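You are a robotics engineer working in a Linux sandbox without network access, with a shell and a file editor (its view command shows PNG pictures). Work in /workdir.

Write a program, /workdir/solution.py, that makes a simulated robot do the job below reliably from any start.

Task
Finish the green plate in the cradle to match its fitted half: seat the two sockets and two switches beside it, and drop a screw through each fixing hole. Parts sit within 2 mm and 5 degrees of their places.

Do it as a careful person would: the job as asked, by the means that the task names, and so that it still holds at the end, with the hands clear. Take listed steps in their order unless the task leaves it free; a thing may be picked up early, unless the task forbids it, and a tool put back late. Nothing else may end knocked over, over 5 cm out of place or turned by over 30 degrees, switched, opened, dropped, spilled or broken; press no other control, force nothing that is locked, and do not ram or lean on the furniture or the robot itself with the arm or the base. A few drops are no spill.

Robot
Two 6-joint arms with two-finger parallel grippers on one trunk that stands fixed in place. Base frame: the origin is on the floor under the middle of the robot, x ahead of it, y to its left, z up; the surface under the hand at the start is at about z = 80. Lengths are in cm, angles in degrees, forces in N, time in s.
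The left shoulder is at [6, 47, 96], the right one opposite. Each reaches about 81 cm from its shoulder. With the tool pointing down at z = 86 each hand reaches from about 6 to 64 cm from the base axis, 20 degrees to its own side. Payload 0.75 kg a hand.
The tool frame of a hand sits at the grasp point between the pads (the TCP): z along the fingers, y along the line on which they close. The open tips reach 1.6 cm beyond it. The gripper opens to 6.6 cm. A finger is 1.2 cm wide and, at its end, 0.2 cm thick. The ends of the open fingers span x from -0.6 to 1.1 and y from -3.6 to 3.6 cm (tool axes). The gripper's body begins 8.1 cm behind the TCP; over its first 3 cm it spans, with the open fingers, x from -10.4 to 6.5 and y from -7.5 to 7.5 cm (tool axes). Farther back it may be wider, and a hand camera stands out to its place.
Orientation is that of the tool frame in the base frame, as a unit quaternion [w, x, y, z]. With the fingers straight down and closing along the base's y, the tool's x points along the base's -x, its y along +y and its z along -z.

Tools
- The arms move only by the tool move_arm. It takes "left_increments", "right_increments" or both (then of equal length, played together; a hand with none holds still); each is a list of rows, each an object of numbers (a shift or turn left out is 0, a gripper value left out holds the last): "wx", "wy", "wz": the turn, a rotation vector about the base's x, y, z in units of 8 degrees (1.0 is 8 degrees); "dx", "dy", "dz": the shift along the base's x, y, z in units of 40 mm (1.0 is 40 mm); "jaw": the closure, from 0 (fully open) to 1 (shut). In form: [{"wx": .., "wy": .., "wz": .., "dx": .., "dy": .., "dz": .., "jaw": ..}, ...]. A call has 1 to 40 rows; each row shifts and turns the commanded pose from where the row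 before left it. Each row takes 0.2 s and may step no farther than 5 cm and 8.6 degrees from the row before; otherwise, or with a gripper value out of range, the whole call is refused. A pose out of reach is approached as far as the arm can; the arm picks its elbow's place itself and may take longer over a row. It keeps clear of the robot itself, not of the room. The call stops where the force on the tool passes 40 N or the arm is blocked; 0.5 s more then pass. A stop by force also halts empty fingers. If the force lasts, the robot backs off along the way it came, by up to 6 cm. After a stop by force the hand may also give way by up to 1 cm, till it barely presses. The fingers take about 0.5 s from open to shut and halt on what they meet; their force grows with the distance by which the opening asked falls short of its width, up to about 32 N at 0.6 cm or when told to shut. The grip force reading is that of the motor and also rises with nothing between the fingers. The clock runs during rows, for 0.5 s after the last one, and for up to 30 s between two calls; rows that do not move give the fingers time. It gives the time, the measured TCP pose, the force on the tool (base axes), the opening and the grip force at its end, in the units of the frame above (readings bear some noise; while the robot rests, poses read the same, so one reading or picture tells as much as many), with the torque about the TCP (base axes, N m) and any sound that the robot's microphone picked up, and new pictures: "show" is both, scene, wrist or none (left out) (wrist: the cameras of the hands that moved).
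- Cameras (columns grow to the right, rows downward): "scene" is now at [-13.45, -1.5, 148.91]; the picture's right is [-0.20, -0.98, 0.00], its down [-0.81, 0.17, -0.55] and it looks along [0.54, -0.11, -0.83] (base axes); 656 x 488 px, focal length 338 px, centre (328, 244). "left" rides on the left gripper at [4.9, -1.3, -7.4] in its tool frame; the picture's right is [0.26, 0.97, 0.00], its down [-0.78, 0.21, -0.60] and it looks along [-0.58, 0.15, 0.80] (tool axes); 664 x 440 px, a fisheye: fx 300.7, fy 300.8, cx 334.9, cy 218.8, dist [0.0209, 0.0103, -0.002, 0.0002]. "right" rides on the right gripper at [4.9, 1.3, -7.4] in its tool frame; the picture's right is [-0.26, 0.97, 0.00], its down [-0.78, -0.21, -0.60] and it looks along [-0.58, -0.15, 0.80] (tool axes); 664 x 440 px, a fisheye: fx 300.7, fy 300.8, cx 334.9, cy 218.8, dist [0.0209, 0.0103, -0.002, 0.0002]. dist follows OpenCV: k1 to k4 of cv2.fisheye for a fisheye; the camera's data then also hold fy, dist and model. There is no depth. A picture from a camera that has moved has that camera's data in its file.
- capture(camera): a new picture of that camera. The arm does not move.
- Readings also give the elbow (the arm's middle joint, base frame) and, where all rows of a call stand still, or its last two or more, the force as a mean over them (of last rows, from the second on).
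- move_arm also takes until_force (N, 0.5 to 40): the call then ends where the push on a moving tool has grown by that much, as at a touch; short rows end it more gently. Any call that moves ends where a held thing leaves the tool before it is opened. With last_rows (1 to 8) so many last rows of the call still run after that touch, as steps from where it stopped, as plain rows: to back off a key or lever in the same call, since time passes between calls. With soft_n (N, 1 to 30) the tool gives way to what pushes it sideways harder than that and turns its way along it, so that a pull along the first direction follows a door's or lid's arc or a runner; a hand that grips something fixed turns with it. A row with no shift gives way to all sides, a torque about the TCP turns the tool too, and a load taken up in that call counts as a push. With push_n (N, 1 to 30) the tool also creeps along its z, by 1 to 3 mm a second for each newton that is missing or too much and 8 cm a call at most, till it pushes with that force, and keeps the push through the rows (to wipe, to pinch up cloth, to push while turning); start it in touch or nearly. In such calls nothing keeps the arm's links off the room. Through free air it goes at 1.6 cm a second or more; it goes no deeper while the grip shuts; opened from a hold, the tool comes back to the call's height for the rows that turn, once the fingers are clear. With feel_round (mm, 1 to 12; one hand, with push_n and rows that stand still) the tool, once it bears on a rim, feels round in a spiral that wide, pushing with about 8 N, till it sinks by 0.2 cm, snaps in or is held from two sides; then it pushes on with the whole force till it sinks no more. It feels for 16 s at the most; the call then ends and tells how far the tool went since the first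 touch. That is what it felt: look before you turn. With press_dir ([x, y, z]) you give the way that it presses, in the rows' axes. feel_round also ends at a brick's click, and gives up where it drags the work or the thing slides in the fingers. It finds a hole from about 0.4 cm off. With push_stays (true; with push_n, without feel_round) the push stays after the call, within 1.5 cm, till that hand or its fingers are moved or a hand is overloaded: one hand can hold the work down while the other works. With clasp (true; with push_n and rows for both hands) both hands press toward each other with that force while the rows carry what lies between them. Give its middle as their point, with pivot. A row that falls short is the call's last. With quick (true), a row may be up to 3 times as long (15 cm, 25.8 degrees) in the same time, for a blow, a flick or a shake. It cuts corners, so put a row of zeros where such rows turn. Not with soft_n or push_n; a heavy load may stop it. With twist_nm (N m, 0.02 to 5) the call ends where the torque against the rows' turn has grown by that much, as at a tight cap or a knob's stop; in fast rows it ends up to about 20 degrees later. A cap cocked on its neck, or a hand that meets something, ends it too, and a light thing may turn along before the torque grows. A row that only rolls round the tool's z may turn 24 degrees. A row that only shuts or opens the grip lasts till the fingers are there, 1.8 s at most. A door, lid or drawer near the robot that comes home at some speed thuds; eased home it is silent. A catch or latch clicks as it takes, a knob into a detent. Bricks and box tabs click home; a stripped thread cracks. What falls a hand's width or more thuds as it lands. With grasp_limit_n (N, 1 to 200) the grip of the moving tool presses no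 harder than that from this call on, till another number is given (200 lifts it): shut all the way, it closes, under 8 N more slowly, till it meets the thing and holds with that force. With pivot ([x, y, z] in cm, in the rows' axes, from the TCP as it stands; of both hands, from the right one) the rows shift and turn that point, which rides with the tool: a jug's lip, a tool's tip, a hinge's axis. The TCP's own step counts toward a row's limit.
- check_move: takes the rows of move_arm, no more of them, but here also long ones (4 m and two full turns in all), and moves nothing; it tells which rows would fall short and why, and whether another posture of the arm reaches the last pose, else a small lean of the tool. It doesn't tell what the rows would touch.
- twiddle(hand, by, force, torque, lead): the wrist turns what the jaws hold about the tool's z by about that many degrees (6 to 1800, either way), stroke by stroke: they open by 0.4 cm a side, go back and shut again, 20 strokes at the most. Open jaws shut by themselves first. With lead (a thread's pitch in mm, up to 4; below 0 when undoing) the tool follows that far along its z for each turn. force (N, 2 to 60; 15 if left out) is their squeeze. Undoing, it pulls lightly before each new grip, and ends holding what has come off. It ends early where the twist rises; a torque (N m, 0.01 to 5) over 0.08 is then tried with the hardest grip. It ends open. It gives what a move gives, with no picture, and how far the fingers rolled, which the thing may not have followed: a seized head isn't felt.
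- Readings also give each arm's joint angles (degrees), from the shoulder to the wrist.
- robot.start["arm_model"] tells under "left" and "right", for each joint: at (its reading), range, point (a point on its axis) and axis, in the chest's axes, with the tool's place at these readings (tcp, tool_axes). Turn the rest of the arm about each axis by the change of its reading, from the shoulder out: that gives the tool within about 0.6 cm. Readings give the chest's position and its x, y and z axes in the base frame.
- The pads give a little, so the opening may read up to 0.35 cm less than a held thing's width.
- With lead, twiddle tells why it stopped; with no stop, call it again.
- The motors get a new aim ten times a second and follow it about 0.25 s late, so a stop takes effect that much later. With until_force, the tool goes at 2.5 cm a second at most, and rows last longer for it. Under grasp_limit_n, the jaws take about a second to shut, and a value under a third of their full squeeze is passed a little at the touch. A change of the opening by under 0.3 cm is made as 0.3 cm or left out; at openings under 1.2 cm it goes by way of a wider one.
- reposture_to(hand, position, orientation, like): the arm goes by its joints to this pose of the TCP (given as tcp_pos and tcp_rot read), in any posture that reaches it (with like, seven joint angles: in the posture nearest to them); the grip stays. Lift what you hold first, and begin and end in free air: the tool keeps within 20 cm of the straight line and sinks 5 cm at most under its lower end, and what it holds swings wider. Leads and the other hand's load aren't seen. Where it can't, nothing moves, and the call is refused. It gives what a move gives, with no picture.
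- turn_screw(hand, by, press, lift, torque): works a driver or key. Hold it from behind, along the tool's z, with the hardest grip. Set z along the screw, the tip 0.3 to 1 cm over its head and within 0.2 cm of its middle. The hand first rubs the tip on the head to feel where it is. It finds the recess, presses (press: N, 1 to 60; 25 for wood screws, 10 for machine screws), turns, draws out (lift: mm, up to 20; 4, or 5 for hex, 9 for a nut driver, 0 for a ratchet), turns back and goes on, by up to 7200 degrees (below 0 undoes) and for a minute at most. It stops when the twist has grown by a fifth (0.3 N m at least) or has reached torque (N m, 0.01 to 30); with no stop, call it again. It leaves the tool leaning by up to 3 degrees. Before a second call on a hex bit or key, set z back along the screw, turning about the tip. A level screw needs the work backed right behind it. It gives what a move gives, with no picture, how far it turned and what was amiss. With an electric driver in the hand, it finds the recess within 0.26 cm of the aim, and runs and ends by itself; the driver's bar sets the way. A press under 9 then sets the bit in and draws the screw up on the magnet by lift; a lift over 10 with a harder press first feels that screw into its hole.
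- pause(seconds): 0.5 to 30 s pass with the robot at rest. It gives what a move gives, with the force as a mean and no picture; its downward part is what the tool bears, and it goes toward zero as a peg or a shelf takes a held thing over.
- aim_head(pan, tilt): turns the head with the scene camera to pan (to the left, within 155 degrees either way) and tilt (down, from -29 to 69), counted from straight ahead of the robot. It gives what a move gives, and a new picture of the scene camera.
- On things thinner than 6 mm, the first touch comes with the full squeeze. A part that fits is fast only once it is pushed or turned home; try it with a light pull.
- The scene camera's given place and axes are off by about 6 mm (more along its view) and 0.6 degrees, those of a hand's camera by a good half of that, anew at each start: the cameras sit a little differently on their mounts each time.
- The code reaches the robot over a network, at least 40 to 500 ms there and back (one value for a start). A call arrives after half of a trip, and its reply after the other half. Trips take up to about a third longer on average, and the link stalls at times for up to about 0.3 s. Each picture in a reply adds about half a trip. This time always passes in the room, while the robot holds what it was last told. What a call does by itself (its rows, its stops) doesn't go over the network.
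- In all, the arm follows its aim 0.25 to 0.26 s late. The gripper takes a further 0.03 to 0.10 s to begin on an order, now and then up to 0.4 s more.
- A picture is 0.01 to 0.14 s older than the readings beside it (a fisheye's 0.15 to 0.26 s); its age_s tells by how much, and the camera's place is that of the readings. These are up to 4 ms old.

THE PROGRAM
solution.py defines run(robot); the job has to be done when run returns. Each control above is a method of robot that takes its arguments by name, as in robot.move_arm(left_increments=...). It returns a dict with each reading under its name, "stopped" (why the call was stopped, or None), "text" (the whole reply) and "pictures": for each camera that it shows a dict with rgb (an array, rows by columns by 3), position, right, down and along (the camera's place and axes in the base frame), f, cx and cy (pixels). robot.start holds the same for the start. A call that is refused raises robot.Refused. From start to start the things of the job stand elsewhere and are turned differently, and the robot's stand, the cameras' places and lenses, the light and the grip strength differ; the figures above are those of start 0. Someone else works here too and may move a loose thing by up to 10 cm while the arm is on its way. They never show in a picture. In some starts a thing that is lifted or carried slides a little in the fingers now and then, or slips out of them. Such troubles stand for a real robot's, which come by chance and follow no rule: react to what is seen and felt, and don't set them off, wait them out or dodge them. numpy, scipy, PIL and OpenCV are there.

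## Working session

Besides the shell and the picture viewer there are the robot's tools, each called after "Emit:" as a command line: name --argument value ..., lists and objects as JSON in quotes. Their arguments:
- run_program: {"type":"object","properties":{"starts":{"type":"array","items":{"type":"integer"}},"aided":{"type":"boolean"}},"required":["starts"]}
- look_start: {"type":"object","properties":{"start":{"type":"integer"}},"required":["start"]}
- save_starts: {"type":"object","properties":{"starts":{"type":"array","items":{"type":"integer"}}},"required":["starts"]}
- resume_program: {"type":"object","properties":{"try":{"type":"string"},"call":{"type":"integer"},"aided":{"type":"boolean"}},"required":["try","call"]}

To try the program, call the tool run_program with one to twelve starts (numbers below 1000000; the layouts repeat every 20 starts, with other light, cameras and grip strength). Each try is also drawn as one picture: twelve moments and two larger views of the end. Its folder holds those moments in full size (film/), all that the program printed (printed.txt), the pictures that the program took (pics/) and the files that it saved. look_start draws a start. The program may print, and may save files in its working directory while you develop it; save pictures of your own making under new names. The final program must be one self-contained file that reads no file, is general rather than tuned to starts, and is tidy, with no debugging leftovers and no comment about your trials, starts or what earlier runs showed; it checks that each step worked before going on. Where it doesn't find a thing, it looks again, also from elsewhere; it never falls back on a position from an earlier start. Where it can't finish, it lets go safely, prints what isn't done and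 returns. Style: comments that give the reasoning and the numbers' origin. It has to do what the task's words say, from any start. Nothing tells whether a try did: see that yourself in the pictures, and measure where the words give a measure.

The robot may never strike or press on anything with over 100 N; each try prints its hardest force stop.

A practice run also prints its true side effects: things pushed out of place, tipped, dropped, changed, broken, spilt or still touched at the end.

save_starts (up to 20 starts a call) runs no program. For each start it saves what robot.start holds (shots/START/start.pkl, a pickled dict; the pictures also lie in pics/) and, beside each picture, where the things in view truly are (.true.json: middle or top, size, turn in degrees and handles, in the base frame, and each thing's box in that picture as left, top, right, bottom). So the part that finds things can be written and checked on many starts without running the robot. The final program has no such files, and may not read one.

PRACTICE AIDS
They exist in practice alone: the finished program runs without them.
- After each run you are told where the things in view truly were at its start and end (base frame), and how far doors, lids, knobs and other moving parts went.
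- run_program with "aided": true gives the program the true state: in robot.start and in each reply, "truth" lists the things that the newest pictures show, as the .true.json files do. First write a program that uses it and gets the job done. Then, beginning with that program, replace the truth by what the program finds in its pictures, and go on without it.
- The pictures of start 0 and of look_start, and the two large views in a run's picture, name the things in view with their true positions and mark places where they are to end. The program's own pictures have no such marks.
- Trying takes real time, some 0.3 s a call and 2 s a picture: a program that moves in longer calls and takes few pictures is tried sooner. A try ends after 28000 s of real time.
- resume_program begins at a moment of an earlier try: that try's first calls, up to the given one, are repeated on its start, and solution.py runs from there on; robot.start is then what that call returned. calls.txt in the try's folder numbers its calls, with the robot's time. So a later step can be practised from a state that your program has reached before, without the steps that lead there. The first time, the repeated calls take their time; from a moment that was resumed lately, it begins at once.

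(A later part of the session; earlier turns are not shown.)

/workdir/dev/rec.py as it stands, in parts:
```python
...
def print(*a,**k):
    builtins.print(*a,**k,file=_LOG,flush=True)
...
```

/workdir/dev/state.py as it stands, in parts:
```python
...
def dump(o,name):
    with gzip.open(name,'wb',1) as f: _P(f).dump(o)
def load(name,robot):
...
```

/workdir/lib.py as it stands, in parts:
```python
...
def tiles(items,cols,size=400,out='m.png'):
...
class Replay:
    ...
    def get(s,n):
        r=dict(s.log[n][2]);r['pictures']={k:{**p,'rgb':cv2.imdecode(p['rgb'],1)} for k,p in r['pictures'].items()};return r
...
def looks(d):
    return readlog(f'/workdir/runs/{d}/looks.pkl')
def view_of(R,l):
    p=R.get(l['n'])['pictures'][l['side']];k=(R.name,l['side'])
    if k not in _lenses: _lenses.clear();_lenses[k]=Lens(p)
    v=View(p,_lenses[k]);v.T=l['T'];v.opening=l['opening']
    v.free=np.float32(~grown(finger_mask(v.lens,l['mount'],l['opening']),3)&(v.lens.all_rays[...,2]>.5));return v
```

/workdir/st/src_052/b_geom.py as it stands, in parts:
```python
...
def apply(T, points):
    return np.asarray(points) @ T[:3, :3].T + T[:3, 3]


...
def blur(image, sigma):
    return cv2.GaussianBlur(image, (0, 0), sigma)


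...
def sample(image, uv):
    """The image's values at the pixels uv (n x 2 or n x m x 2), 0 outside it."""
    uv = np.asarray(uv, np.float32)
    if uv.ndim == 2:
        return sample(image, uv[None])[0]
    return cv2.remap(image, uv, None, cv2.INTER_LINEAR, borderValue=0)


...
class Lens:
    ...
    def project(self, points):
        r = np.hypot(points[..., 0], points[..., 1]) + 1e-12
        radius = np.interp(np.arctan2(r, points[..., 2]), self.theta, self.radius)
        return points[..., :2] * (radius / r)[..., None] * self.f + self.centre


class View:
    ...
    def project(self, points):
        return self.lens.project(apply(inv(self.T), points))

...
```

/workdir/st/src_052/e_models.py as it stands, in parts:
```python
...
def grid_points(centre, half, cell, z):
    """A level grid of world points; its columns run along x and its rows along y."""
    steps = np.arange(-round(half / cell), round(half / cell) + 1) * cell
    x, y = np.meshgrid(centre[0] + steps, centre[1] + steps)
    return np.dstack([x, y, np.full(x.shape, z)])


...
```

Emit:
run_program --starts '[290,195,196,197,199,194,198,184]' --aided true

```text
start 290: the simulator could not run this start; take another

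start 195: the program ran to its end; ended at 825 s after 387 calls; force stops 0; side effects: none; picture: runs/053_start195/film.png
truly, at the start (base frame, cm): six amp socket middle [51.2, -19.2, 81.0], turned -58.0 degrees; fixing screw middle [24.5, -42.5, 80.9], turned 49.0 degrees; fixing screw middle [27.1, -57.6, 80.9], turned -83.0 degrees; piano switch middle [30.8, -0.2, 81.2], turned 100.0 degrees; fixing screw middle [22.3, -55.7, 80.9], turned 163.0 degrees; piano switch middle [57.4, -1.1, 81.2], turned 0.0 degrees; six amp socket middle [28.6, -15.0, 81.0], turned 174.0 degrees; fixing screw middle [29.5, -71.0, 80.9], turned 79.0 degrees; half-fitted plate middle [37.8, -30.0, 82.4], turned -90.0 degrees
truly, at the end (base frame, cm): six amp socket middle [37.7, -41.7, 82.3], turned -90.0 degrees; fixing screw middle [40.0, -41.7, 82.6], turned 133.0 degrees; fixing screw middle [35.5, -38.1, 82.6], turned -69.0 degrees; piano switch middle [37.7, -35.9, 82.5], turned 90.0 degrees; fixing screw middle [35.4, -35.9, 82.6], turned -149.0 degrees; fixing screw middle [35.4, -41.7, 82.6], turned -64.0 degrees; piano switch middle [37.8, -38.1, 82.5], turned 90.0 degrees; fixing screw middle [35.5, -32.4, 82.6], turned 4.0 degrees; fixing screw middle [40.1, -32.4, 82.6], turned -51.0 degrees; six amp socket middle [37.8, -32.4, 82.3], turned -90.0 degrees; fixing screw middle [40.1, -35.9, 82.6], turned -166.0 degrees; fixing screw middle [40.1, -38.1, 82.6], turned 137.0 degrees; half-fitted plate middle [37.8, -30.0, 82.4], turned -90.0 degrees; cover plate middle [56.8, -48.4, 80.1], turned 164.0 degrees; upturned back box middle [75.1, -17.7, 82.3], turned -143.0 degrees; fan regulator knob middle [79.5, -24.7, 86.4], turned to 0.0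 degrees (shut 0.0, open 240.0)
truly, parts that move: fan regulator knob turns from 0 (shut) to 240 (open) degrees: 0 at the start, 0 to 0 on the way, 0 at the end; red fan regulator board second rocker turns from -8 (shut) to 8 (open) degrees: -8 at the start, -8 to -8 on the way, -8 at the end; red fan regulator board first rocker turns from -8 (shut) to 8 (open) degrees: -8 at the start, -8 to -8 on the way, -8 at the end
VERDICT OK

start 196: the program ran to its end; ended at 901 s after 391 calls; force stops 0; side effects: none; picture: runs/053_start196/film.png
truly, at the start (base frame, cm): six amp socket middle [33.7, 12.9, 81.0], turned 68.0 degrees; fixing screw middle [28.4, -25.0, 80.9], turned 2.0 degrees; piano switch middle [27.6, 19.8, 81.2], turned -109.0 degrees; fixing screw middle [25.6, -39.1, 80.9], turned 81.0 degrees; fixing screw middle [26.7, -47.3, 80.9], turned -38.0 degrees; piano switch middle [44.7, 22.5, 81.2], turned -49.0 degrees; fixing screw middle [36.3, -32.3, 81.7], turned -90.0 degrees; six amp socket middle [26.5, 3.4, 81.0], turned 94.0 degrees; fixing screw middle [44.4, -30.5, 80.9], turned 175.0 degrees; fixing screw middle [40.1, -29.6, 80.9], turned -134.0 degrees; half-fitted plate middle [37.8, -10.0, 82.4], turned -90.0 degrees
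truly, at the end (base frame, cm): six amp socket middle [37.8, -21.7, 82.3], turned -90.0 degrees; fixing screw middle [35.5, -21.7, 82.6], turned -19.0 degrees; fixing screw middle [35.4, -12.4, 82.6], turned -41.0 degrees; piano switch middle [37.7, -15.9, 82.5], turned -90.0 degrees; fixing screw middle [40.1, -21.7, 82.6], turned -172.0 degrees; fixing screw middle [40.0, -15.9, 82.6], turned 83.0 degrees; piano switch middle [37.8, -18.1, 82.5], turned -90.0 degrees; fixing screw middle [40.0, -12.3, 82.6], turned -69.0 degrees; fixing screw middle [40.1, -18.1, 82.6], turned 164.0 degrees; six amp socket middle [37.7, -12.4, 82.3], turned -89.0 degrees; fixing screw middle [35.5, -18.1, 82.6], turned -164.0 degrees; fixing screw middle [35.4, -15.9, 82.6], turned -112.0 degrees; half-fitted plate middle [37.8, -10.0, 82.4], turned -90.0 degrees; cover plate middle [56.8, -28.4, 80.1], turned 164.0 degrees; upturned back box middle [75.1, 2.3, 82.3], turned -143.0 degrees; fan regulator knob middle [79.5, -4.7, 86.4], turned to 0.0 degrees (shut 0.0, open 240.0)
truly, parts that move: fan regulator knob turns from 0 (shut) to 240 (open) degrees: 0 at the start, 0 to 0 on the way, 0 at the end; red fan regulator board second rocker turns from -8 (shut) to 8 (open) degrees: -8 at the start, -8 to -8 on the way, -8 at the end; red fan regulator board first rocker turns from -8 (shut) to 8 (open) degrees: -8 at the start, -8 to -8 on the way, -8 at the end
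VERDICT OK

start 197: the program ran to its end; ended at 1648 s after 613 calls; force stops 0; side effects: none; picture: runs/053_start197/film.png
truly, at the start (base frame, cm): six amp socket middle [42.4, 10.3, 81.0], turned -120.0 degrees; fixing screw middle [28.0, -32.9, 80.9], turned -89.0 degrees; piano switch middle [26.8, 6.2, 81.2], turned 113.0 degrees; piano switch middle [59.5, 8.3, 81.2], turned 163.0 degrees; fixing screw middle [46.6, -26.8, 80.9], turned 43.0 degrees; six amp socket middle [26.5, -4.3, 81.0], turned -68.0 degrees; fixing screw middle [45.5, -48.5, 80.9], turned -116.0 degrees; half-fitted plate middle [37.8, -20.0, 82.4], turned -90.0 degrees
truly, at the end (base frame, cm): six amp socket middle [37.7, -31.7, 82.3], turned -89.0 degrees; fixing screw middle [35.4, -31.7, 82.6], turned -49.0 degrees; fixing screw middle [35.5, -22.4, 82.6], turned -83.0 degrees; piano switch middle [37.7, -25.8, 82.5], turned -90.0 degrees; fixing screw middle [40.0, -28.2, 82.6], turned 38.0 degrees; fixing screw middle [40.0, -31.7, 82.6], turned 19.0 degrees; piano switch middle [37.7, -28.2, 82.5], turned 90.0 degrees; fixing screw middle [35.5, -28.2, 82.6], turned 55.0 degrees; fixing screw middle [40.1, -22.4, 82.6], turned -56.0 degrees; six amp socket middle [37.8, -22.4, 82.3], turned -90.0 degrees; fixing screw middle [40.0, -25.8, 82.6], turned -63.0 degrees; fixing screw middle [35.4, -25.8, 82.6], turned 77.0 degrees; half-fitted plate middle [37.8, -20.0, 82.4], turned -90.0 degrees; cover plate middle [56.8, -38.4, 80.1], turned 164.0 degrees; upturned back box middle [75.1, -7.6, 82.3], turned -143.0 degrees; fan regulator knob middle [79.5, -14.7, 86.4], turned to 0.0 degrees (shut 0.0, open 240.0)
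truly, parts that move: fan regulator knob turns from 0 (shut) to 240 (open) degrees: 0 at the start, 0 to 0 on the way, 0 at the end; red fan regulator board second rocker turns from -8 (shut) to 8 (open) degrees: -8 at the start, -8 to -8 on the way, -8 at the end; red fan regulator board first rocker turns from -8 (shut) to 8 (open) degrees: -8 at the start, -8 to -8 on the way, -8 at the end
409 there is no free side of the block to turn the screw against
492 no loose screw was in view
543 no loose screw was in view
VERDICT OK

start 199: the program ran to its end; ended at 5035 s after 1699 calls; force stops 0; side effects: purple box was pushed out of place; picture: runs/053_start199/film.png
truly, at the start (base frame, cm): six amp socket middle [45.0, 1.0, 81.0], turned -71.0 degrees; fixing screw middle [23.6, -35.9, 80.9], turned -96.0 degrees; fixing screw middle [26.6, -32.2, 80.9], turned 73.0 degrees; piano switch middle [25.2, 11.4, 81.2], turned -63.0 degrees; fixing screw middle [35.7, -55.2, 80.9], turned 132.0 degrees; fixing screw middle [22.4, -42.3, 80.9], turned 7.0 degrees; piano switch middle [59.8, -0.9, 81.2], turned 60.0 degrees; six amp socket middle [29.9, 3.4, 81.0], turned 70.0 degrees; half-fitted plate middle [37.8, -20.0, 82.4], turned -90.0 degrees; cover plate middle [56.8, -38.4, 80.1], turned 164.0 degrees
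truly, at the end (base frame, cm): six amp socket middle [37.7, -31.6, 82.3], turned -90.0 degrees; fixing screw middle [23.6, -35.9, 80.9], turned -96.0 degrees; piano switch middle [37.8, -25.9, 82.5], turned -90.0 degrees; piano switch middle [44.9, -44.0, 81.2], turned -175.0 degrees; fixing screw middle [36.3, -42.3, 81.7], turned -90.0 degrees; fixing screw middle [36.3, -45.1, 81.7], turned -90.0 degrees; six amp socket middle [37.7, -22.4, 82.3], turned -90.0 degrees; fixing screw middle [36.3, -47.9, 81.7], turned -90.0 degrees; half-fitted plate middle [37.8, -20.0, 82.4], turned -90.0 degrees; cover plate middle [56.8, -38.4, 80.1], turned 164.0 degrees; upturned back box middle [75.1, -7.6, 82.3], turned -143.0 degrees; fan regulator knob middle [79.5, -14.7, 86.4], turned to 0.0 degrees (shut 0.0, open 240.0); fan regulator board middle [79.5, -14.7, 82.7], turned -143.0 degrees; cover plate middle [77.0, -40.7, 84.7], turned -103.0 degrees; red fan regulator board second rocker middle [82.6, -12.3, 85.4], turned to -8.0 degrees (shut -8.0, open 8.0); narrow varnished back box middle [78.7, -43.0, 82.3], turned -119.0 degrees
truly, parts that move: fan regulator knob turns from 0 (shut) to 240 (open) degrees: 0 at the start, 0 to 0 on the way, 0 at the end; red fan regulator board second rocker turns from -8 (shut) to 8 (open) degrees: -8 at the start, -8 to -8 on the way, -8 at the end; red fan regulator board first rocker turns from -8 (shut) to 8 (open) degrees: -8 at the start, -8 to -8 on the way, -8 at the end; blue switchboard first rocker turns from -8 (shut) to 8 (open) degrees: -8 at the start, -8 to -8 on the way, -8 at the end; red switchboard first rocker turns from -8 (shut) to 8 (open) degrees: -8 at the start, -8 to -8 on the way, -8 at the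 end; blue switchboard second rocker turns from -8 (shut) to 8 (open) degrees: -8 at the start, -8 to -8 on the way, -8 at the end; yellow switchboard second rocker turns from -8 (shut) to 8 (open) degrees: -8 at the start, -8 to -8 on the way, -8 at the end; red switchboard second rocker turns from -8 (shut) to 8 (open) degrees: 8 at the start, 8 to 8 on the way, 8 at the end
63 the switch is not where it was seen
131 the switch is not where it was seen
166 the switch is not where it was seen
251 the fingers missed the switch
292 no arm can take the switch
577 no loose part is in view
862 no loose part is in view
1135 no loose part is in view
1400 no loose part is in view
1693 no loose part is in view
gave up 1693 no loose part is in view
VERDICT (9, [(2.3, -2.33, []), (-2.3, -2.33, [])])

start 194: the program ran to its end; ended at 1237 s after 502 calls; force stops 0; side effects: none; picture: runs/053_start194/film.png
truly, at the start (base frame, cm): six amp socket middle [43.9, 16.9, 81.0], turned -85.0 degrees; fixing screw middle [33.6, -22.8, 80.9], turned -18.0 degrees; fixing screw middle [30.7, -24.5, 80.9], turned 89.0 degrees; piano switch middle [31.5, 26.8, 81.2], turned -116.0 degrees; fixing screw middle [35.5, -37.9, 80.2], turned 156.0 degrees; fixing screw middle [35.5, -41.1, 80.2], turned 78.0 degrees; piano switch middle [51.3, 22.7, 81.2], turned -20.0 degrees; fixing screw middle [43.3, -35.9, 80.9], turned -139.0 degrees; fixing screw middle [42.0, -30.3, 80.9], turned -60.0 degrees; six amp socket middle [33.5, 15.8, 81.0], turned -74.0 degrees; fixing screw middle [41.0, -43.1, 80.9], turned 124.0 degrees; fixing screw middle [48.9, -34.7, 80.9], turned -130.0 degrees; two-socket carton middle [67.2, -79.0, 81.5], turned -126.0 degrees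; four-switch carton middle [63.7, -83.7, 81.5], turned 54.0 degrees; two-socket carton middle [60.3, -88.5, 81.5], turned -126.0 degrees; torn carton middle [71.6, -80.7, 83.2], turned -80.0 degrees
truly, at the end (base frame, cm): six amp socket middle [42.9, -21.6, 82.3], turned -90.0 degrees; fixing screw middle [40.5, -15.9, 82.6], turned -44.0 degrees; fixing screw middle [40.5, -18.2, 82.6], turned 39.0 degrees; piano switch middle [42.8, -15.9, 82.5], turned -89.0 degrees; fixing screw middle [45.2, -21.6, 82.6], turned -15.0 degrees; fixing screw middle [40.6, -21.6, 82.6], turned 22.0 degrees; piano switch middle [42.8, -18.2, 82.5], turned -90.0 degrees; fixing screw middle [45.1, -12.3, 82.6], turned -97.0 degrees; fixing screw middle [45.1, -15.8, 82.6], turned -107.0 degrees; six amp socket middle [42.8, -12.3, 82.3], turned -90.0 degrees; fixing screw middle [40.5, -12.4, 82.6], turned -122.0 degrees; fixing screw middle [45.1, -18.2, 82.6], turned -108.0 degrees; half-fitted plate middle [42.8, -10.0, 82.4], turned -90.0 degrees; cover plate middle [61.8, -28.4, 80.1], turned 164.0 degrees; upturned back box middle [80.1, 2.4, 82.3], turned -143.0 degrees; fan regulator knob middle [84.5, -4.7, 86.4], turned to 0.0 degrees (shut 0.0, open 240.0)
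truly, parts that move: fan regulator knob turns from 0 (shut) to 240 (open) degrees: 0 at the start, 0 to 0 on the way, 0 at the end; red fan regulator board second rocker turns from -8 (shut) to 8 (open) degrees: -8 at the start, -8 to -8 on the way, -8 at the end; red fan regulator board first rocker turns from -8 (shut) to 8 (open) degrees: -8 at the start, -8 to -8 on the way, -8 at the end
VERDICT OK

start 198: the program ran to its end; ended at 1422 s after 592 calls; force stops 0; side effects: none; picture: runs/053_start198/film.png
truly, at the start (base frame, cm): six amp socket middle [51.7, 10.0, 81.0], turned -131.0 degrees; fixing screw middle [25.9, -21.8, 80.2], turned 176.0 degrees; fixing screw middle [28.0, -34.3, 80.2], turned -29.0 degrees; piano switch middle [28.1, 23.3, 81.2], turned 45.0 degrees; fixing screw middle [31.1, -33.9, 80.9], turned -99.0 degrees; fixing screw middle [39.9, -51.8, 80.9], turned -161.0 degrees; piano switch middle [40.0, 21.6, 81.2], turned -106.0 degrees; fixing screw middle [43.4, -37.8, 80.9], turned 89.0 degrees; fixing screw middle [41.6, -41.2, 80.9], turned -8.0 degrees; six amp socket middle [35.9, 12.7, 81.0], turned -137.0 degrees; fixing screw middle [33.6, -42.9, 81.8], turned 162.0 degrees; fixing screw middle [42.3, -43.7, 80.9], turned 122.0 degrees; two-socket carton middle [62.2, -84.0, 81.5], turned -126.0 degrees; four-switch carton middle [58.7, -88.7, 81.5], turned 54.0 degrees; two-socket carton middle [55.2, -93.5, 81.5], turned -126.0 degrees; torn carton middle [66.6, -85.7, 83.2], turned -80.0 degrees
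truly, at the end (base frame, cm): six amp socket middle [37.8, -26.6, 82.3], turned -90.0 degrees; fixing screw middle [35.5, -26.6, 82.6], turned 91.0 degrees; fixing screw middle [40.1, -26.6, 82.6], turned 77.0 degrees; piano switch middle [37.8, -20.8, 82.5], turned -90.0 degrees; fixing screw middle [40.2, -17.3, 82.6], turned -70.0 degrees; fixing screw middle [35.6, -17.3, 82.6], turned -95.0 degrees; piano switch middle [37.8, -23.1, 82.5], turned -89.0 degrees; fixing screw middle [35.5, -20.8, 82.6], turned 117.0 degrees; fixing screw middle [40.1, -23.0, 82.6], turned 12.0 degrees; six amp socket middle [37.8, -17.3, 82.3], turned -90.0 degrees; fixing screw middle [35.5, -23.1, 82.6], turned -156.0 degrees; fixing screw middle [40.1, -20.8, 82.6], turned 152.0 degrees; half-fitted plate middle [37.8, -15.0, 82.4], turned -90.0 degrees; cover plate middle [56.8, -33.4, 80.1], turned 164.0 degrees; upturned back box middle [75.1, -2.7, 82.3], turned -143.0 degrees; fan regulator knob middle [79.5, -9.7, 86.4], turned to 0.0 degrees (shut 0.0, open 240.0)
truly, parts that move: fan regulator knob turns from 0 (shut) to 240 (open) degrees: 0 at the start, 0 to 0 on the way, 0 at the end; red fan regulator board second rocker turns from -8 (shut) to 8 (open) degrees: -8 at the start, -8 to -8 on the way, -8 at the end; red fan regulator board first rocker turns from -8 (shut) to 8 (open) degrees: -8 at the start, -8 to -8 on the way, -8 at the end
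339 the right arm stopped in row 5 (right hand): the held thing left the tool
455 the fingers missed a screw
475 the fingers missed a screw
497 the fingers missed a screw
512 the fingers missed a screw
561 review 1 [] [(0.57, [2.2, -3.2, 0.8])]
569 the fingers missed a screw
VERDICT OK

start 184: the program ran to its end; ended at 1260 s after 535 calls; force stops 0; side effects: none; picture: runs/053_start184/film.png
truly, at the start (base frame, cm): six amp socket middle [52.1, 3.8, 81.0], turned 164.0 degrees; fixing screw middle [23.1, -37.1, 80.2], turned 66.0 degrees; piano switch middle [35.5, 8.5, 81.2], turned -47.0 degrees; piano switch middle [56.0, 16.7, 81.2], turned -7.0 degrees; fixing screw middle [44.3, -39.0, 80.9], turned 63.0 degrees; six amp socket middle [26.6, 0.4, 81.0], turned -24.0 degrees; half-fitted plate middle [37.8, -20.0, 82.4], turned -90.0 degrees
truly, at the end (base frame, cm): six amp socket middle [37.8, -31.7, 82.3], turned -91.0 degrees; fixing screw middle [40.1, -31.7, 82.6], turned -51.0 degrees; fixing screw middle [40.1, -22.3, 82.6], turned -50.0 degrees; piano switch middle [37.7, -25.9, 82.5], turned -90.0 degrees; fixing screw middle [35.5, -31.6, 82.6], turned -25.0 degrees; fixing screw middle [35.4, -25.9, 82.6], turned -164.0 degrees; piano switch middle [37.7, -28.2, 82.5], turned -89.0 degrees; fixing screw middle [40.0, -28.1, 82.6], turned -17.0 degrees; fixing screw middle [40.0, -25.9, 82.6], turned 85.0 degrees; six amp socket middle [37.8, -22.3, 82.3], turned -90.0 degrees; fixing screw middle [35.4, -28.2, 82.6], turned -101.0 degrees; fixing screw middle [35.5, -22.3, 82.6], turned 40.0 degrees; half-fitted plate middle [37.8, -20.0, 82.4], turned -90.0 degrees; cover plate middle [56.8, -38.4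, 80.1], turned 164.0 degrees; upturned back box middle [75.1, -7.6, 82.3], turned -143.0 degrees; fan regulator knob middle [79.5, -14.7, 86.4], turned to 0.0 degrees (shut 0.0, open 240.0)
truly, parts that move: fan regulator knob turns from 0 (shut) to 240 (open) degrees: 0 at the start, 0 to 0 on the way, 0 at the end; red fan regulator board second rocker turns from -8 (shut) to 8 (open) degrees: -8 at the start, -8 to -8 on the way, -8 at the end; red fan regulator board first rocker turns from -8 (shut) to 8 (open) degrees: -8 at the start, -8 to -8 on the way, -8 at the end
VERDICT OK
```

```bash
cd /workdir && grep -v "   look\|settle" runs/053_start199/log.txt | sed -n 1,150p | cut -c1-220
```

```text
===== 0 4 8
mount 0.725609756097561 [-0.139  0.239  0.585 -0.001 -0.     0.001]
mount 0.8658536585365854 [-0.175  0.214 -0.028  0.001 -0.    -0.001]
plate [(np.float32(0.82), array([ 37.6, -20.2]))]
mount 0.8776132404181185 [ 0.028  0.026  0.016  0.004 -0.003 -0.001]
located 14
plate [(np.float32(0.8), array([ 37.8, -19.8]))]
fit plate [-0.088  0.018  0.    -0.     0.     0.014] 0.91
scale 1.0006834450250566 [1.001 1.    1.    1.    1.    1.    0.999 0.999 0.997 1.001 1.001 0.999 1.001 1.001] [0.04 0.01 0.   0.   0.   0.   0.   0.   0.   0.13 0.52 0.02 0.26 0.01]
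fit plate [ 0.001 -0.005  0.    -0.    -0.    -0.   ] 0.93
screws [(0.44, 0, [35.5, -55.0, 81.7]), (0.41, 1, [46.3, -16.1, 80.3]), (0.41, 1, [48.4, -13.4, 80.3]), (0.39, 1, [46.3, -17.0, 80.3]), (0.39, 0, [32.4, -41.2, 81.4]), (0.36, 1, [31.5, -39.5, 80.3])]
===== 31 4 8
plate [(np.float32(0.84), array([ 37.513, -20.187]))]
found [('socket', 0.88, [29.6, 3.6]), ('switch', 0.91, [24.8, 11.6]), ('socket', 0.82, [44.8, 1.4]), ('switch', 0.8, [59.6, -0.4]), ('switch', 0.57, [60.4, 24.0])]
pick socket right True [[-0.0, 1.0, 0.0], [1.0, 0.0, 0.0], [0.0, 0.0, -1.0]]
  measure socket [29.92  3.59 82.06] 159.9 0.83 [182, 44, 135, 34]
  measure socket [29.91  3.59 82.08] 159.9 0.88 [192, 11, 140, 11]
  gripped 5.56 5.6
  first fit True [166, 167, 166, 160, 171] [-0.   -0.06  0.  ]
   holes 0.58
  hold True [-0.01  0.01 -0.02  0.01  0.05  0.  ] slide -0.03 rest 0.0
  down [-0.05 -0.05  0.7 ] 0.15
  down [-0.05 -0.08  0.25] 0.15
  seated [-0.07 -0.09  0.   -0.36 -0.62  0.13] 0.99 216
===== 57 3 8
plate [(np.float32(0.83), array([ 37.513, -20.187]))]
found [('switch', 0.91, [24.8, 11.6]), ('socket', 0.82, [44.8, 1.4]), ('switch', 0.8, [59.6, -0.4]), ('switch', 0.56, [60.4, 24.0])]
pick switch right True [[-0.0, 1.0, -0.0], [0.98, 0.0, 0.21], [0.21, 0.0, -0.98]]
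  measure switch [24.68 11.35 82.05] 27.4 0.34 [43]
Trying again: the switch is not where it was seen.
===== 64 3 8
examined 75 switch [25.26 11.63 81.22] 1 0.96
pick switch right True [[0.0, -1.0, -0.0], [-0.91, -0.0, 0.41], [-0.41, 0.0, -0.91]]
  measure switch [25.26 11.64 82.06] 25.9 0.67 [96]
  measure switch [25.24 11.69 82.07] 26.3 0.6 [86]
  gripped 5.56 5.6
  first fit True [35, 36, 35, 34, 52] [-0.08  0.18  0.  ]
   holes 0.34
  hold True [ 0.15 -0.   -0.21 -0.01 -0.    0.01] slide 0.02 rest 3.3
  down [0.07 0.09 0.8 ] 0.53
  down [0.04 0.11 0.54] 0.53
  seated [ 0.04 -0.11  0.    1.07 -0.01  0.15] 0.97 139
===== 101 2 8
plate [(np.float32(0.83), array([ 37.513, -20.187]))]
found [('socket', 0.82, [44.8, 1.4]), ('switch', 0.8, [59.6, -0.4]), ('switch', 0.57, [60.4, 24.0])]
pick socket right True [[-0.0, -1.0, 0.0], [-0.91, 0.0, 0.41], [-0.41, 0.0, -0.91]]
  measure socket [44.99  1.07 82.06] 18.4 0.95 [224, 41, 170, 13, 224, 43, 170, 37]
  measure socket [44.99  1.04 82.08] 18.4 0.92 [216, 28, 166, 28]
  gripped 5.56 5.6
  first fit True [171, 171, 171, 60, 171] [-0.02  0.06  0.  ]
   holes 0.36
  hold True [ 0.01  0.01 -0.06 -0.02 -0.04 -0.02] slide -0.02 rest 0.1
  down [-0.04 -0.05  0.74] 0.37
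  down [-0.04  0.02  0.41] 0.37
  seated [-0.07  0.01  0.    0.02 -0.08  0.11] 0.99 233
===== 125 1 8
plate [(np.float32(0.81), array([ 37.513, -20.187]))]
found [('switch', 0.8, [59.6, -0.4]), ('switch', 0.57, [60.4, 24.0])]
pick switch right False [[0.0, 1.0, -0.0], [0.69, -0.0, -0.72], [-0.72, 0.0, -0.69]]
  measure switch [59.77 -0.79 82.05] 149.8 0.48 [69]
Trying again: the switch is not where it was seen.
===== 132 1 8
examined 142 switch [58.83 -1.83 82.75] 131 0.56
perched 5 []
examined 156 switch [41.81 -4.27 82.97] 107 0.41
plate [(np.float32(0.82), array([ 37.513, -20.187]))]
found [('switch', 0.8, [59.6, -0.4]), ('switch', 0.57, [60.4, 24.0])]
pick switch right False [[0.0, 1.0, -0.0], [0.69, -0.0, -0.72], [-0.72, 0.0, -0.69]]
  measure switch [59.77 -0.79 82.05] 149.8 0.47 [68]
Trying again: the switch is not where it was seen.
===== 167 1 8
examined 177 switch [59.09 -1.86 82.68] 133 0.57
plate [(np.float32(0.82), array([ 37.513, -20.187]))]
found [('switch', 0.8, [59.6, -0.4]), ('switch', 0.57, [60.4, 24.0])]
rescue right lean 40 [[-1.0, -0.0, 0.0], [0.0, -0.64, -0.77], [0.0, -0.51, -0.86]]
  gripped 5.52 [-0.48  0.26  0.11]
  stage [ 44.1 -43.8  80. ] 0 short 0
===== 197 1 8
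fit plate [-0.001 -0.001 -0.     0.     0.    -0.002] 0.99
  seated [-0.02  0.27 -0.    0.33  0.05  0.04] 0.33 35
  seated [ 0.05  0.11 -0.   -0.   -0.14  0.71] 0.2 25
perched 10 []
examined 211 switch [ 39.76 -35.27  81.63] 89 0.51
examined 219 switch [ 34.68 -48.05  81.47] 11 0.12
perched 3 []
examined 235 switch [ 34.51 -48.06  81.42] 13 0.14
examined 245 switch [ 68.95 -50.02  82.06] 63 0.7
rescue right lean 36 [[0.98, -0.18, 0.11], [0.18, 0.44, -0.88], [0.14, 0.35, -0.96]]
  gripped 0.0 [-0.51 -0.81 -0.82]
Trying again: the fingers missed the switch.
===== 254 1 8
examined 264 switch [ 75.53 -49.87  83.04] 97 0.63
examined 270 switch [ 75.01 -64.57  82.71] 70 0.09
examined 274 switch [ 73.85 -65.26  82.98] 121 0.19
examined 280 switch [ 75.13 -63.42  81.26] 173 0.29
examined 290 switch [ 76.81 -43.75  81.44] 29 0.51
examined 292 switch [ 78.57 -37.97  81.36] 156 0.68
Trying again: no arm can take the switch.
===== 292 1 8
plate [(np.float32(0.82), array([ 37.512, -20.188]))]
found [('switch', 0.57, [60.4, 24.0])]
examined 304 switch [73.52 13.09 82.61] 136 0.25
perched 1 []
perched 7 []
examined 331 switch [41.74 -4.23 82.96] 108 0.4
perched 4 []
examined 339 switch [36.65 -4.31 81.87] 72 0.39
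perched 6 [(40, 'switch', 0.08), (40, 'switch', 0.08)]
examined 349 switch [40.63 -3.57 82.13] 105 0.38
examined 361 switch [20.4  -8.65 81.36] 142 0.35
perched 9 []
perched 4 []
examined 377 switch [36.63 -4.33 81.82] 84 0.36
perched 8 []
perched 2 []
perched 3 []
perched 5 [(75, 'switch', 0.16), (75, 'switch', 0.16), (72, 'switch', 0.16), (72, 'switch', 0.16)]
perched 6 [(38, 'switch', 0.08), (38, 'switch', 0.08)]
examined 419 switch [ 39.65 -35.42  81.75] 87 0.51
examined 429 switch [ 34.91 -46.55  81.6 ] 166 0.28
perched 12 [(76, 'switch', 0.16), (76, 'switch', 0.16), (60, 'switch', 0.13), (60, 'switch', 0.13)]
examined 437 switch [ 35.64 -35.89  81.72] 82 0.43
examined 445 switch [ 20.96 -14.72  80.93] 70 0.37
examined 453 switch [ 20.97 -20.27  80.92] 70 0.43
perched 10 []
perched 8 [(76, 'switch', 0.14), (76, 'switch', 0.14), (43, 'switch', 0.09), (43, 'switch', 0.09)]
perched 7 []
examined 477 switch [ 35.62 -36.09  81.95] 117 0.43
examined 495 switch [ 34.61 -47.93  81.47] 16 0.13
examined 503 switch [ 33.37 -48.49  81.51] 13 0.31
examined 509 switch [ 19.17 -62.47  81.93] 32 0.21
examined 517 switch [ 33.57 -48.61  81.43] 8 0.25
examined 525 switch [ 34.37 -47.98  81.45] 22 0.13
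examined 529 switch [ 19.8  -58.56  81.3 ] 177 0.6
perched 7 []
perched 5 [(56, 'switch', 0.11), (56, 'switch', 0.11), (48, 'switch', 0.09), (48, 'switch', 0.09)]
perched 10 [(83, 'switch', 0.15), (83, 'switch', 0.15), (70, 'switch', 0.13), (70, 'switch', 0.13)]
perched 7 []
examined 577 switch [ 34.77 -35.87  81.9 ] 114 0.47
Trying again: no loose part is in view.
===== 577 1 8
plate [(np.float32(0.82), array([ 37.512, -20.188]))]
found [('switch', 0.56, [60.4, 24.0])]
examined 585 switch [72.17 10.42 82.39] 111 0.51
perched 6 []
examined 600 switch [41.71 -4.16 82.98] 107 0.39
perched 1 []
perched 2 []
examined 616 switch [36.74 -4.26 81.91] 81 0.37
perched 5 [(92, 'switch', 0.17), (92, 'switch', 0.17)]
```

View /workdir/runs/053_start199/film.png

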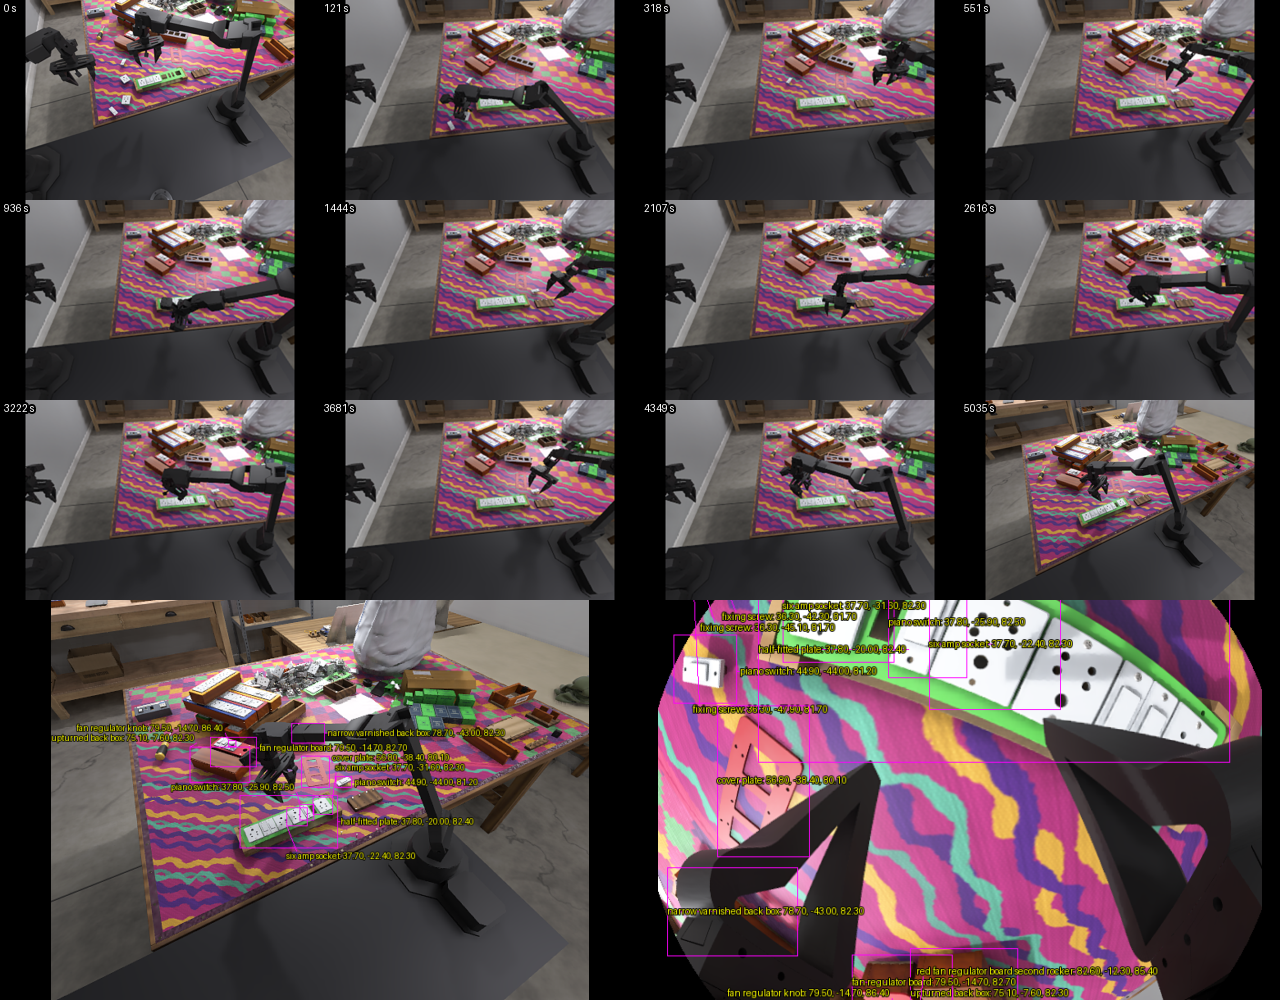

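```bash
cd /workdir && grep "   look" runs/053_start199/log.txt | awk '$2>=56 && $2<=256' | cut -c1-110 | head -80; python3 - <<'EOF'
exec(open('lib.py').read())
d='053_start199';R=Replay(d);L={l['n']:l for l in looks(d)}
I=[]
for n in (63,131,134,203):
    if n not in L: print(n,'no');continue
    v=view_of(R,L[n]);
    T=[t for t in R.get(n)['truth'] if t['name']=='piano switch' and t['centre'][2]<82]
    print(n,T, v.level)
    c=min((v.project(np.array(t['centre'])+.8*Z) for t in T),key=lambda c:np.linalg.norm(c-(330,150))) if T else (330,150)
    I+=[(v.rgb,c,130,n),(255*v.pale,c,130,'pale'),(255*v.white,c,130,'white'),(255.*v.magenta,c,130,'mag')]
tiles(I,4,330)
EOF
```

```text
   look 57 right True 86 0.99 [ 0.02 -0.01 -0.  ]
   look 61 right True 47 1.0 [0.01 0.04 0.13]
   look 63 right True 85 0.94 [-0.01 -0.01 -0.07]
   look 67 left True 83 0.99 [0.04 0.49 0.17]
   look 69 left True 86 0.97 [-0.04  0.02 -0.03]
   look 71 left True 50 0.94 [-0.   -0.07 -0.04]
   look 73 left True 60 0.94 [ 0.04 -0.03 -0.17]
   look 75 left True 59 0.97 [ 0.01 -0.02 -0.01]
   look 78 right True 71 0.97 [-0.02  0.07  0.05]
   look 80 right True 66 0.87 [ 0.02 -0.01  0.05]
   look 87 right True 58 0.75 [-0.04 -0.02 -0.1 ]
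   look 90 right True 57 1.0 [-0.    0.01  0.02]
   look 101 right True 61 0.97 [-0.04 -0.02  0.  ]
   look 105 right True 86 0.93 [ 0.04  0.   -0.02]
   look 107 right True 65 0.89 [ 0.08 -0.01  0.01]
   look 109 right True 59 0.88 [-0.12 -0.08 -0.04]
   look 113 right True 41 0.76 [0.09 0.03 0.03]
   look 116 right True 61 0.95 [ 0.04  0.04 -0.02]
   look 125 right True 66 0.99 [-0.07 -0.01  0.03]
   look 129 right True 72 0.91 [ 0.01  0.01 -0.02]
   look 131 right True 51 0.81 [-0.04 -0.05 -0.03]
   look 134 right True 65 1.0 [-0.07 -0.13 -0.  ]
   look 137 left True 40 0.98 [-0.06 -0.08 -0.  ]
   look 140 right True 65 0.94 [0.09 0.14 0.05]
   look 142 right True 66 0.88 [ 0.   -0.02 -0.01]
   look 145 left True 39 0.98 [ 0.02 -0.04 -0.11]
   look 148 right True 119 0.98 [ 0.02  0.05 -0.03]
   look 150 right True 111 1.0 [-0.   -0.02 -0.  ]
   look 152 right True 128 0.98 [ 0.04 -0.06  0.05]
   look 154 right True 103 0.99 [-0.01  0.04 -0.04]
   look 156 right True 110 1.0 [-0.02 -0.06  0.  ]
   look 158 right True 90 0.98 [0.02 0.09 0.02]
   look 160 right True 22 0.85 [-0.11 -0.22  0.02]
   look 162 right True 24 1.0 [-0.1   0.04 -0.06]
   look 166 right True 64 0.88 [0.22 0.06 0.02]
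   look 169 right True 81 0.98 [ 0.03  0.01 -0.03]
   look 172 left True 59 1.0 [-0.07  0.07 -0.1 ]
   look 175 right True 81 0.96 [-0.01 -0.    0.01]
   look 177 right True 77 0.96 [-0.04  0.01  0.02]
   look 179 right True 125 0.99 [0.08 0.14 0.04]
   look 181 right True 98 0.96 [ 0.01 -0.1   0.07]
   look 185 right True 130 0.94 [-0.06 -0.05 -0.11]
   look 192 right True 87 0.89 [-0.   -0.02  0.05]
   look 199 right True 93 0.95 [ 0.02  0.03 -0.02]
   look 201 right True 105 0.99 [-0.01  0.01  0.  ]
   look 203 right True 119 0.95 [ 0.04 -0.01  0.02]
   look 205 right True 114 0.97 [-0.03  0.03 -0.02]
   look 207 right True 74 0.96 [-0.02 -0.07 -0.01]
   look 209 right True 78 0.99 [0.03 0.06 0.03]
   look 211 right True 83 0.98 [ 0.    0.02 -0.  ]
   look 213 right True 136 0.98 [ 0.   -0.03 -0.02]
   look 215 right True 94 0.98 [-0.    0.01  0.01]
   look 217 right True 106 0.99 [0.01 0.03 0.  ]
   look 219 right True 88 0.96 [-0.02 -0.03  0.  ]
   look 221 right True 109 0.98 [ 0.05  0.04 -0.  ]
   look 223 right True 74 1.0 [-0.07 -0.03 -0.03]
   look 225 right True 68 0.99 [0.01 0.02 0.01]
   look 227 right True 85 1.0 [ 0.02 -0.01  0.01]
   look 229 right True 122 0.95 [ 0. -0.  0.]
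   look 231 right True 78 0.96 [ 0.04 -0.05 -0.03]
   look 233 right True 87 0.98 [-0.03  0.09  0.  ]
   look 235 right True 87 0.98 [-0.03 -0.05  0.02]
   look 237 right True 84 0.94 [0.03 0.02 0.02]
   look 239 right True 93 0.91 [ 0.02 -0.02 -0.04]
   look 241 right True 42 0.82 [-0.04  0.01  0.02]
   look 243 right True 53 0.95 [0.05 0.01 0.01]
   look 245 right True 49 0.91 [-0.04  0.03 -0.04]
   look 247 right True 29 0.94 [ 0.05 -0.02 -0.01]
   look 256 right True 55 0.93 [-0.04 -0.02  0.04]
63 [{'name': 'piano switch', 'centre': [25.2, 11.4, 81.2], 'size': [2.2, 5.6, 2.4], 'yaw': -63.0, 'tilt': 0, 'foot_top_z': [80.0, 82.4]}, {'name': 'piano switch', 'centre': [59.8, -0.9, 81.2], 'size': [2.2, 5.6, 2.4], 'yaw': 60.0, 'tilt': 0, 'foot_top_z': [80.0, 82.4]}] 132.0
131 [{'name': 'piano switch', 'centre': [59.8, -0.9, 81.2], 'size': [2.2, 5.6, 2.4], 'yaw': 60.0, 'tilt': 0, 'foot_top_z': [80.0, 82.4]}] 145.0
134 [{'name': 'piano switch', 'centre': [59.8, -0.9, 81.2], 'size': [2.2, 5.6, 2.4], 'yaw': 60.0, 'tilt': 0, 'foot_top_z': [80.0, 82.4]}] 144.0
203 [{'name': 'piano switch', 'centre': [44.9, -44.0, 81.2], 'size': [2.2, 5.6, 2.4], 'yaw': -175.0, 'tilt': 0, 'foot_top_z': [80.0, 82.4]}] 181.0
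```

View /workdir/m.png

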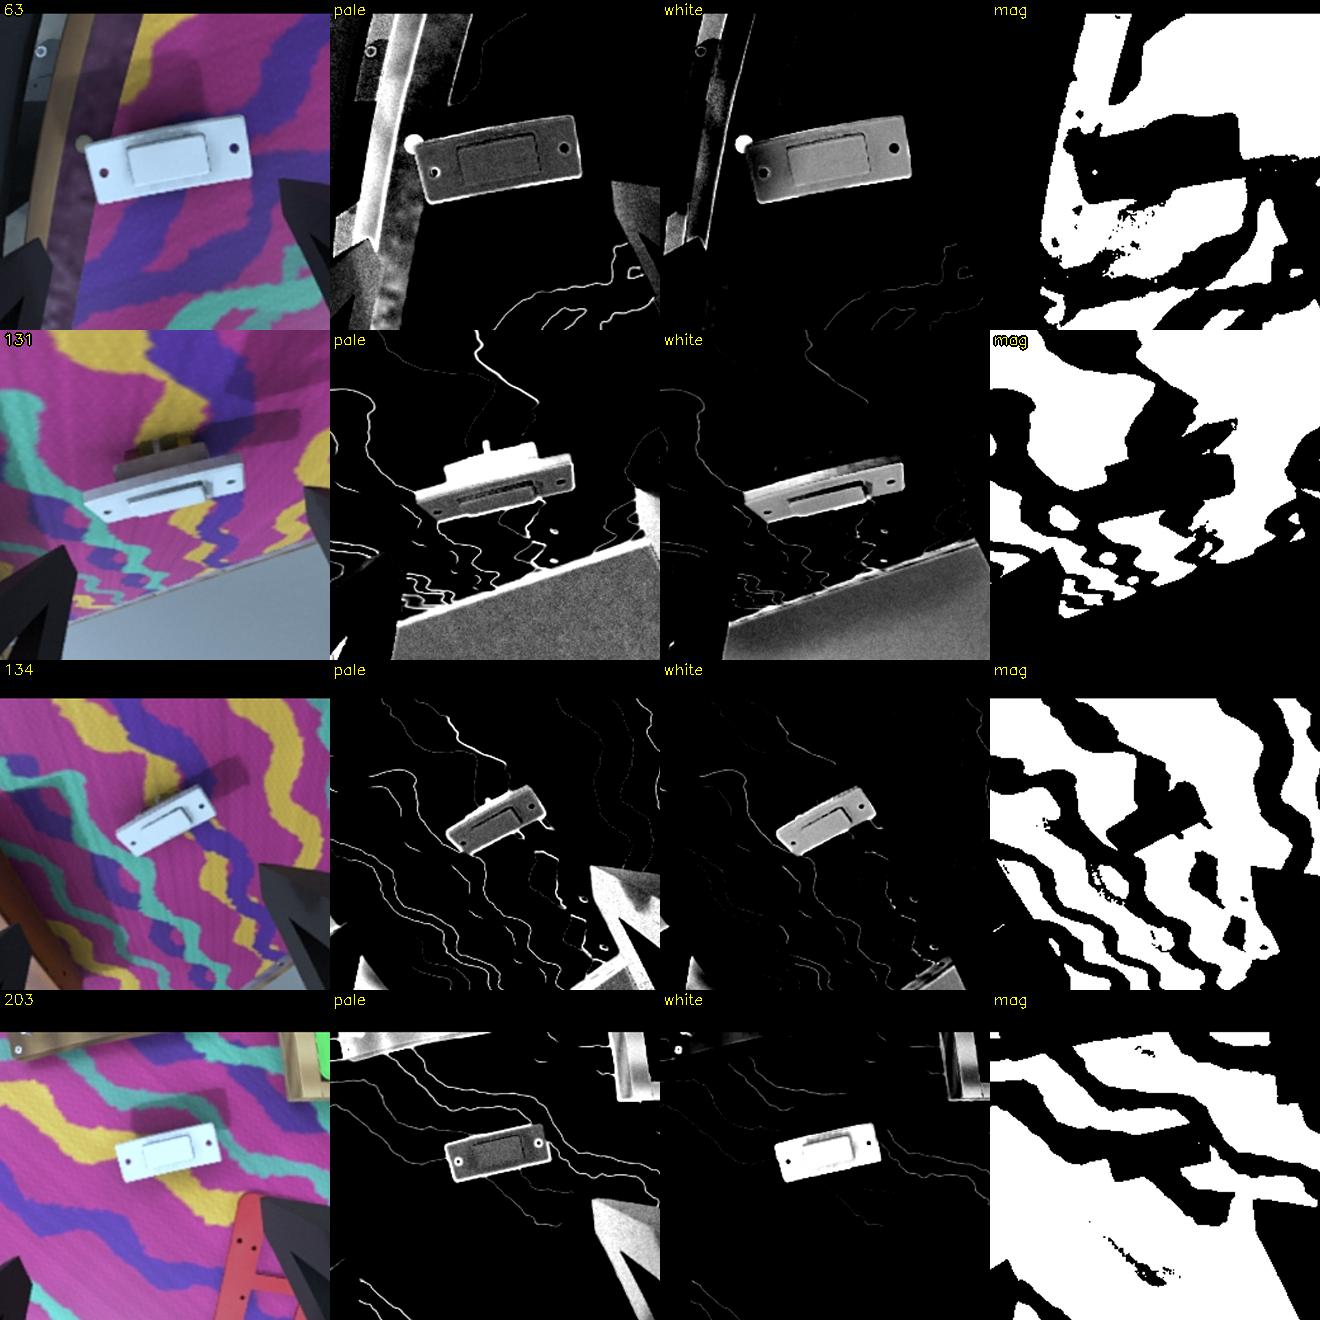

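```bash
cd /workdir && ls shots | wc -l; ls shots/200 shots/200/pics; cat > wb.py <<'EOF'
exec(open('lib.py').read())
import json
D=[]
for d in sorted(glob.glob('shots/*/')):
    if not os.path.exists(d+'start.pkl'): continue
    S=pickle.load(open(d+'start.pkl','rb'))
    for cam,p in S['pictures'].items():
        f=glob.glob(d+f'pics/*{cam}.true.json')
        if not f: continue
        rgb=np.float32(p['rgb']);px=[]
        for t in json.load(open(f[0]))['things']:
            if t['name'] in('six amp socket','piano switch','half-fitted plate') and 'box' in t:
                l,tp,r,b=t['box'];c=blur(rgb,.7)[max(tp,0):b,max(l,0):r].reshape(-1,3)
                if len(c)>60: px.append(c)
        if not px: continue
        px=np.concatenate(px);lo=px.min(1);w=np.median(px[lo>.93*np.percentile(lo,97)],0)
        D.append((int(d.split('/')[1]),cam,w))
pickle.dump(D,open('st/wb.pkl','wb'))
for cam in('scene','left','right'):
    W=np.array([w for s,c,w in D if c==cam]);print(cam,len(W))
    for n,a in(('r/g',W[:,0]/W[:,1]),('b/g',W[:,2]/W[:,1]),('max',W.max(1))): print('  ',n,np.percentile(a,[0,2,10,50,90,98,100]))
EOF
python3 wb.py; python3 - <<'EOF'
exec(open('lib.py').read())
for d in sorted(glob.glob('runs/05[23]*'))+sorted(glob.glob('runs/047*')):
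    d=d[5:]
    try: R=Replay(d)
    except Exception: continue
    L=[l for l in looks(d) if l['side']=='right' and not l['empty']][:2] or [l for l in looks(d) if l['n'] in(199,201)]
    v=view_of(R,L[0]);p=apply(L[0]['plate'],grid_points((0,-2.3),2,.2,.5).reshape(-1,3))
    w=np.median(sample(v.rgb,v.project(p)),0);m=np.median(v.rgb[v.magenta],0)
    print(d,w.round(),(w/w[1]).round(2),m,(m/w/(m/w)[0]).round(2))
EOF
```

```text
97
shots/200:
pics
start.pkl

shots/200/pics:
000_left.json
000_left.png
000_left.true.json
000_right.json
000_right.png
000_right.true.json
000_scene.json
000_scene.png
000_scene.true.json
scene 97
   r/g [0.903 0.926 0.958 0.996 1.032 1.052 1.085]
   b/g [0.915 0.933 0.945 0.985 1.016 1.035 1.078]
   max [150.82  165.253 178.383 217.738 240.269 251.883 252.576]
left 97
   r/g [0.912 0.943 0.955 0.998 1.017 1.042 1.077]
   b/g [0.935 0.943 0.954 0.993 1.019 1.037 1.062]
   max [152.64  179.63  195.556 232.658 254.243 254.599 254.676]
right 90
   r/g [0.914 0.925 0.958 0.999 1.024 1.056 1.06 ]
   b/g [0.93  0.936 0.952 0.99  1.013 1.034 1.074]
   max [164.723 194.905 211.642 238.918 254.423 254.702 254.734]
052_start180 [254. 253. 248.] [1.   1.   0.98] [209.  78. 138.] [1.   0.37 0.68]
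052_start182 [211. 222. 224.] [0.95 1.   1.01] [188.  79. 148.] [1.   0.4  0.74]
052_start183 [197. 201. 200.] [0.98 1.   1.  ] [130.  53.  97.] [1.   0.4  0.73]
052_start185 [250. 242. 238.] [1.03 1.   0.98] [194.  76. 134.] [1.   0.4  0.73]
052_start186 [242. 249. 250.] [0.97 1.   1.01] [175.  76. 147.] [1.   0.42 0.81]
052_start188 [217. 225. 227.] [0.96 1.   1.01] [160.  67. 123.] [1.   0.4  0.73]
052_start192 [242. 232. 224.] [1.04 1.   0.96] [154.  60. 107.] [1.   0.41 0.75]
052_start193 [241. 244. 247.] [0.99 1.   1.01] [178.  74. 139.] [1.   0.41 0.76]
053_start184 [245. 236. 233.] [1.04 1.   0.98] [197.  77. 139.] [1.   0.4  0.74]
053_start194 [211. 216. 220.] [0.98 1.   1.02] [158.  61. 120.] [1.   0.38 0.73]
053_start195 [244. 250. 251.] [0.98 1.   1.01] [213.  92. 167.] [1.   0.42 0.76]
053_start196 [191. 189. 180.] [1.01 1.   0.96] [140.  54.  95.] [1.   0.39 0.72]
053_start197 [220. 219. 215.] [1.01 1.   0.98] [180.  71. 123.] [1.  0.4 0.7]
053_start198 [211. 235. 248.] [0.9  1.   1.06] [161.  71. 140.] [1.   0.4  0.74]
053_start199 [208. 243. 254.] [0.85 1.   1.04] [156.  72. 154.] [1.   0.39 0.81]
047_start161 [200. 205. 212.] [0.98 1.   1.03] [149.  63. 119.] [1.   0.41 0.76]
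047_start163 [0. 0. 0.] [nan nan nan] [163.  66. 128.] [nan nan nan]
047_start164 [254. 254. 253.] [1. 1. 1.] [188.  72. 131.] [1.   0.38 0.7 ]
047_start167 [245. 242. 238.] [1.01 1.   0.99] [186.  75. 131.] [1.   0.41 0.72]
047_start169 [250. 244. 241.] [1.02 1.   0.99] [196.  78. 142.] [1.   0.41 0.75]
047_start171 [236. 242. 245.] [0.97 1.   1.01] [195.  83. 148.] [1.   0.41 0.73]
047_start174 [215. 222. 226.] [0.97 1.   1.02] [173.  73. 143.] [1.   0.41 0.79]
047_start178 [209. 218. 222.] [0.96 1.   1.02] [151.  63. 121.] [1.   0.4  0.75]<stdin>:9: RuntimeWarning: invalid value encountered in divide
<stdin>:9: RuntimeWarning: divide by zero encountered in divide
```

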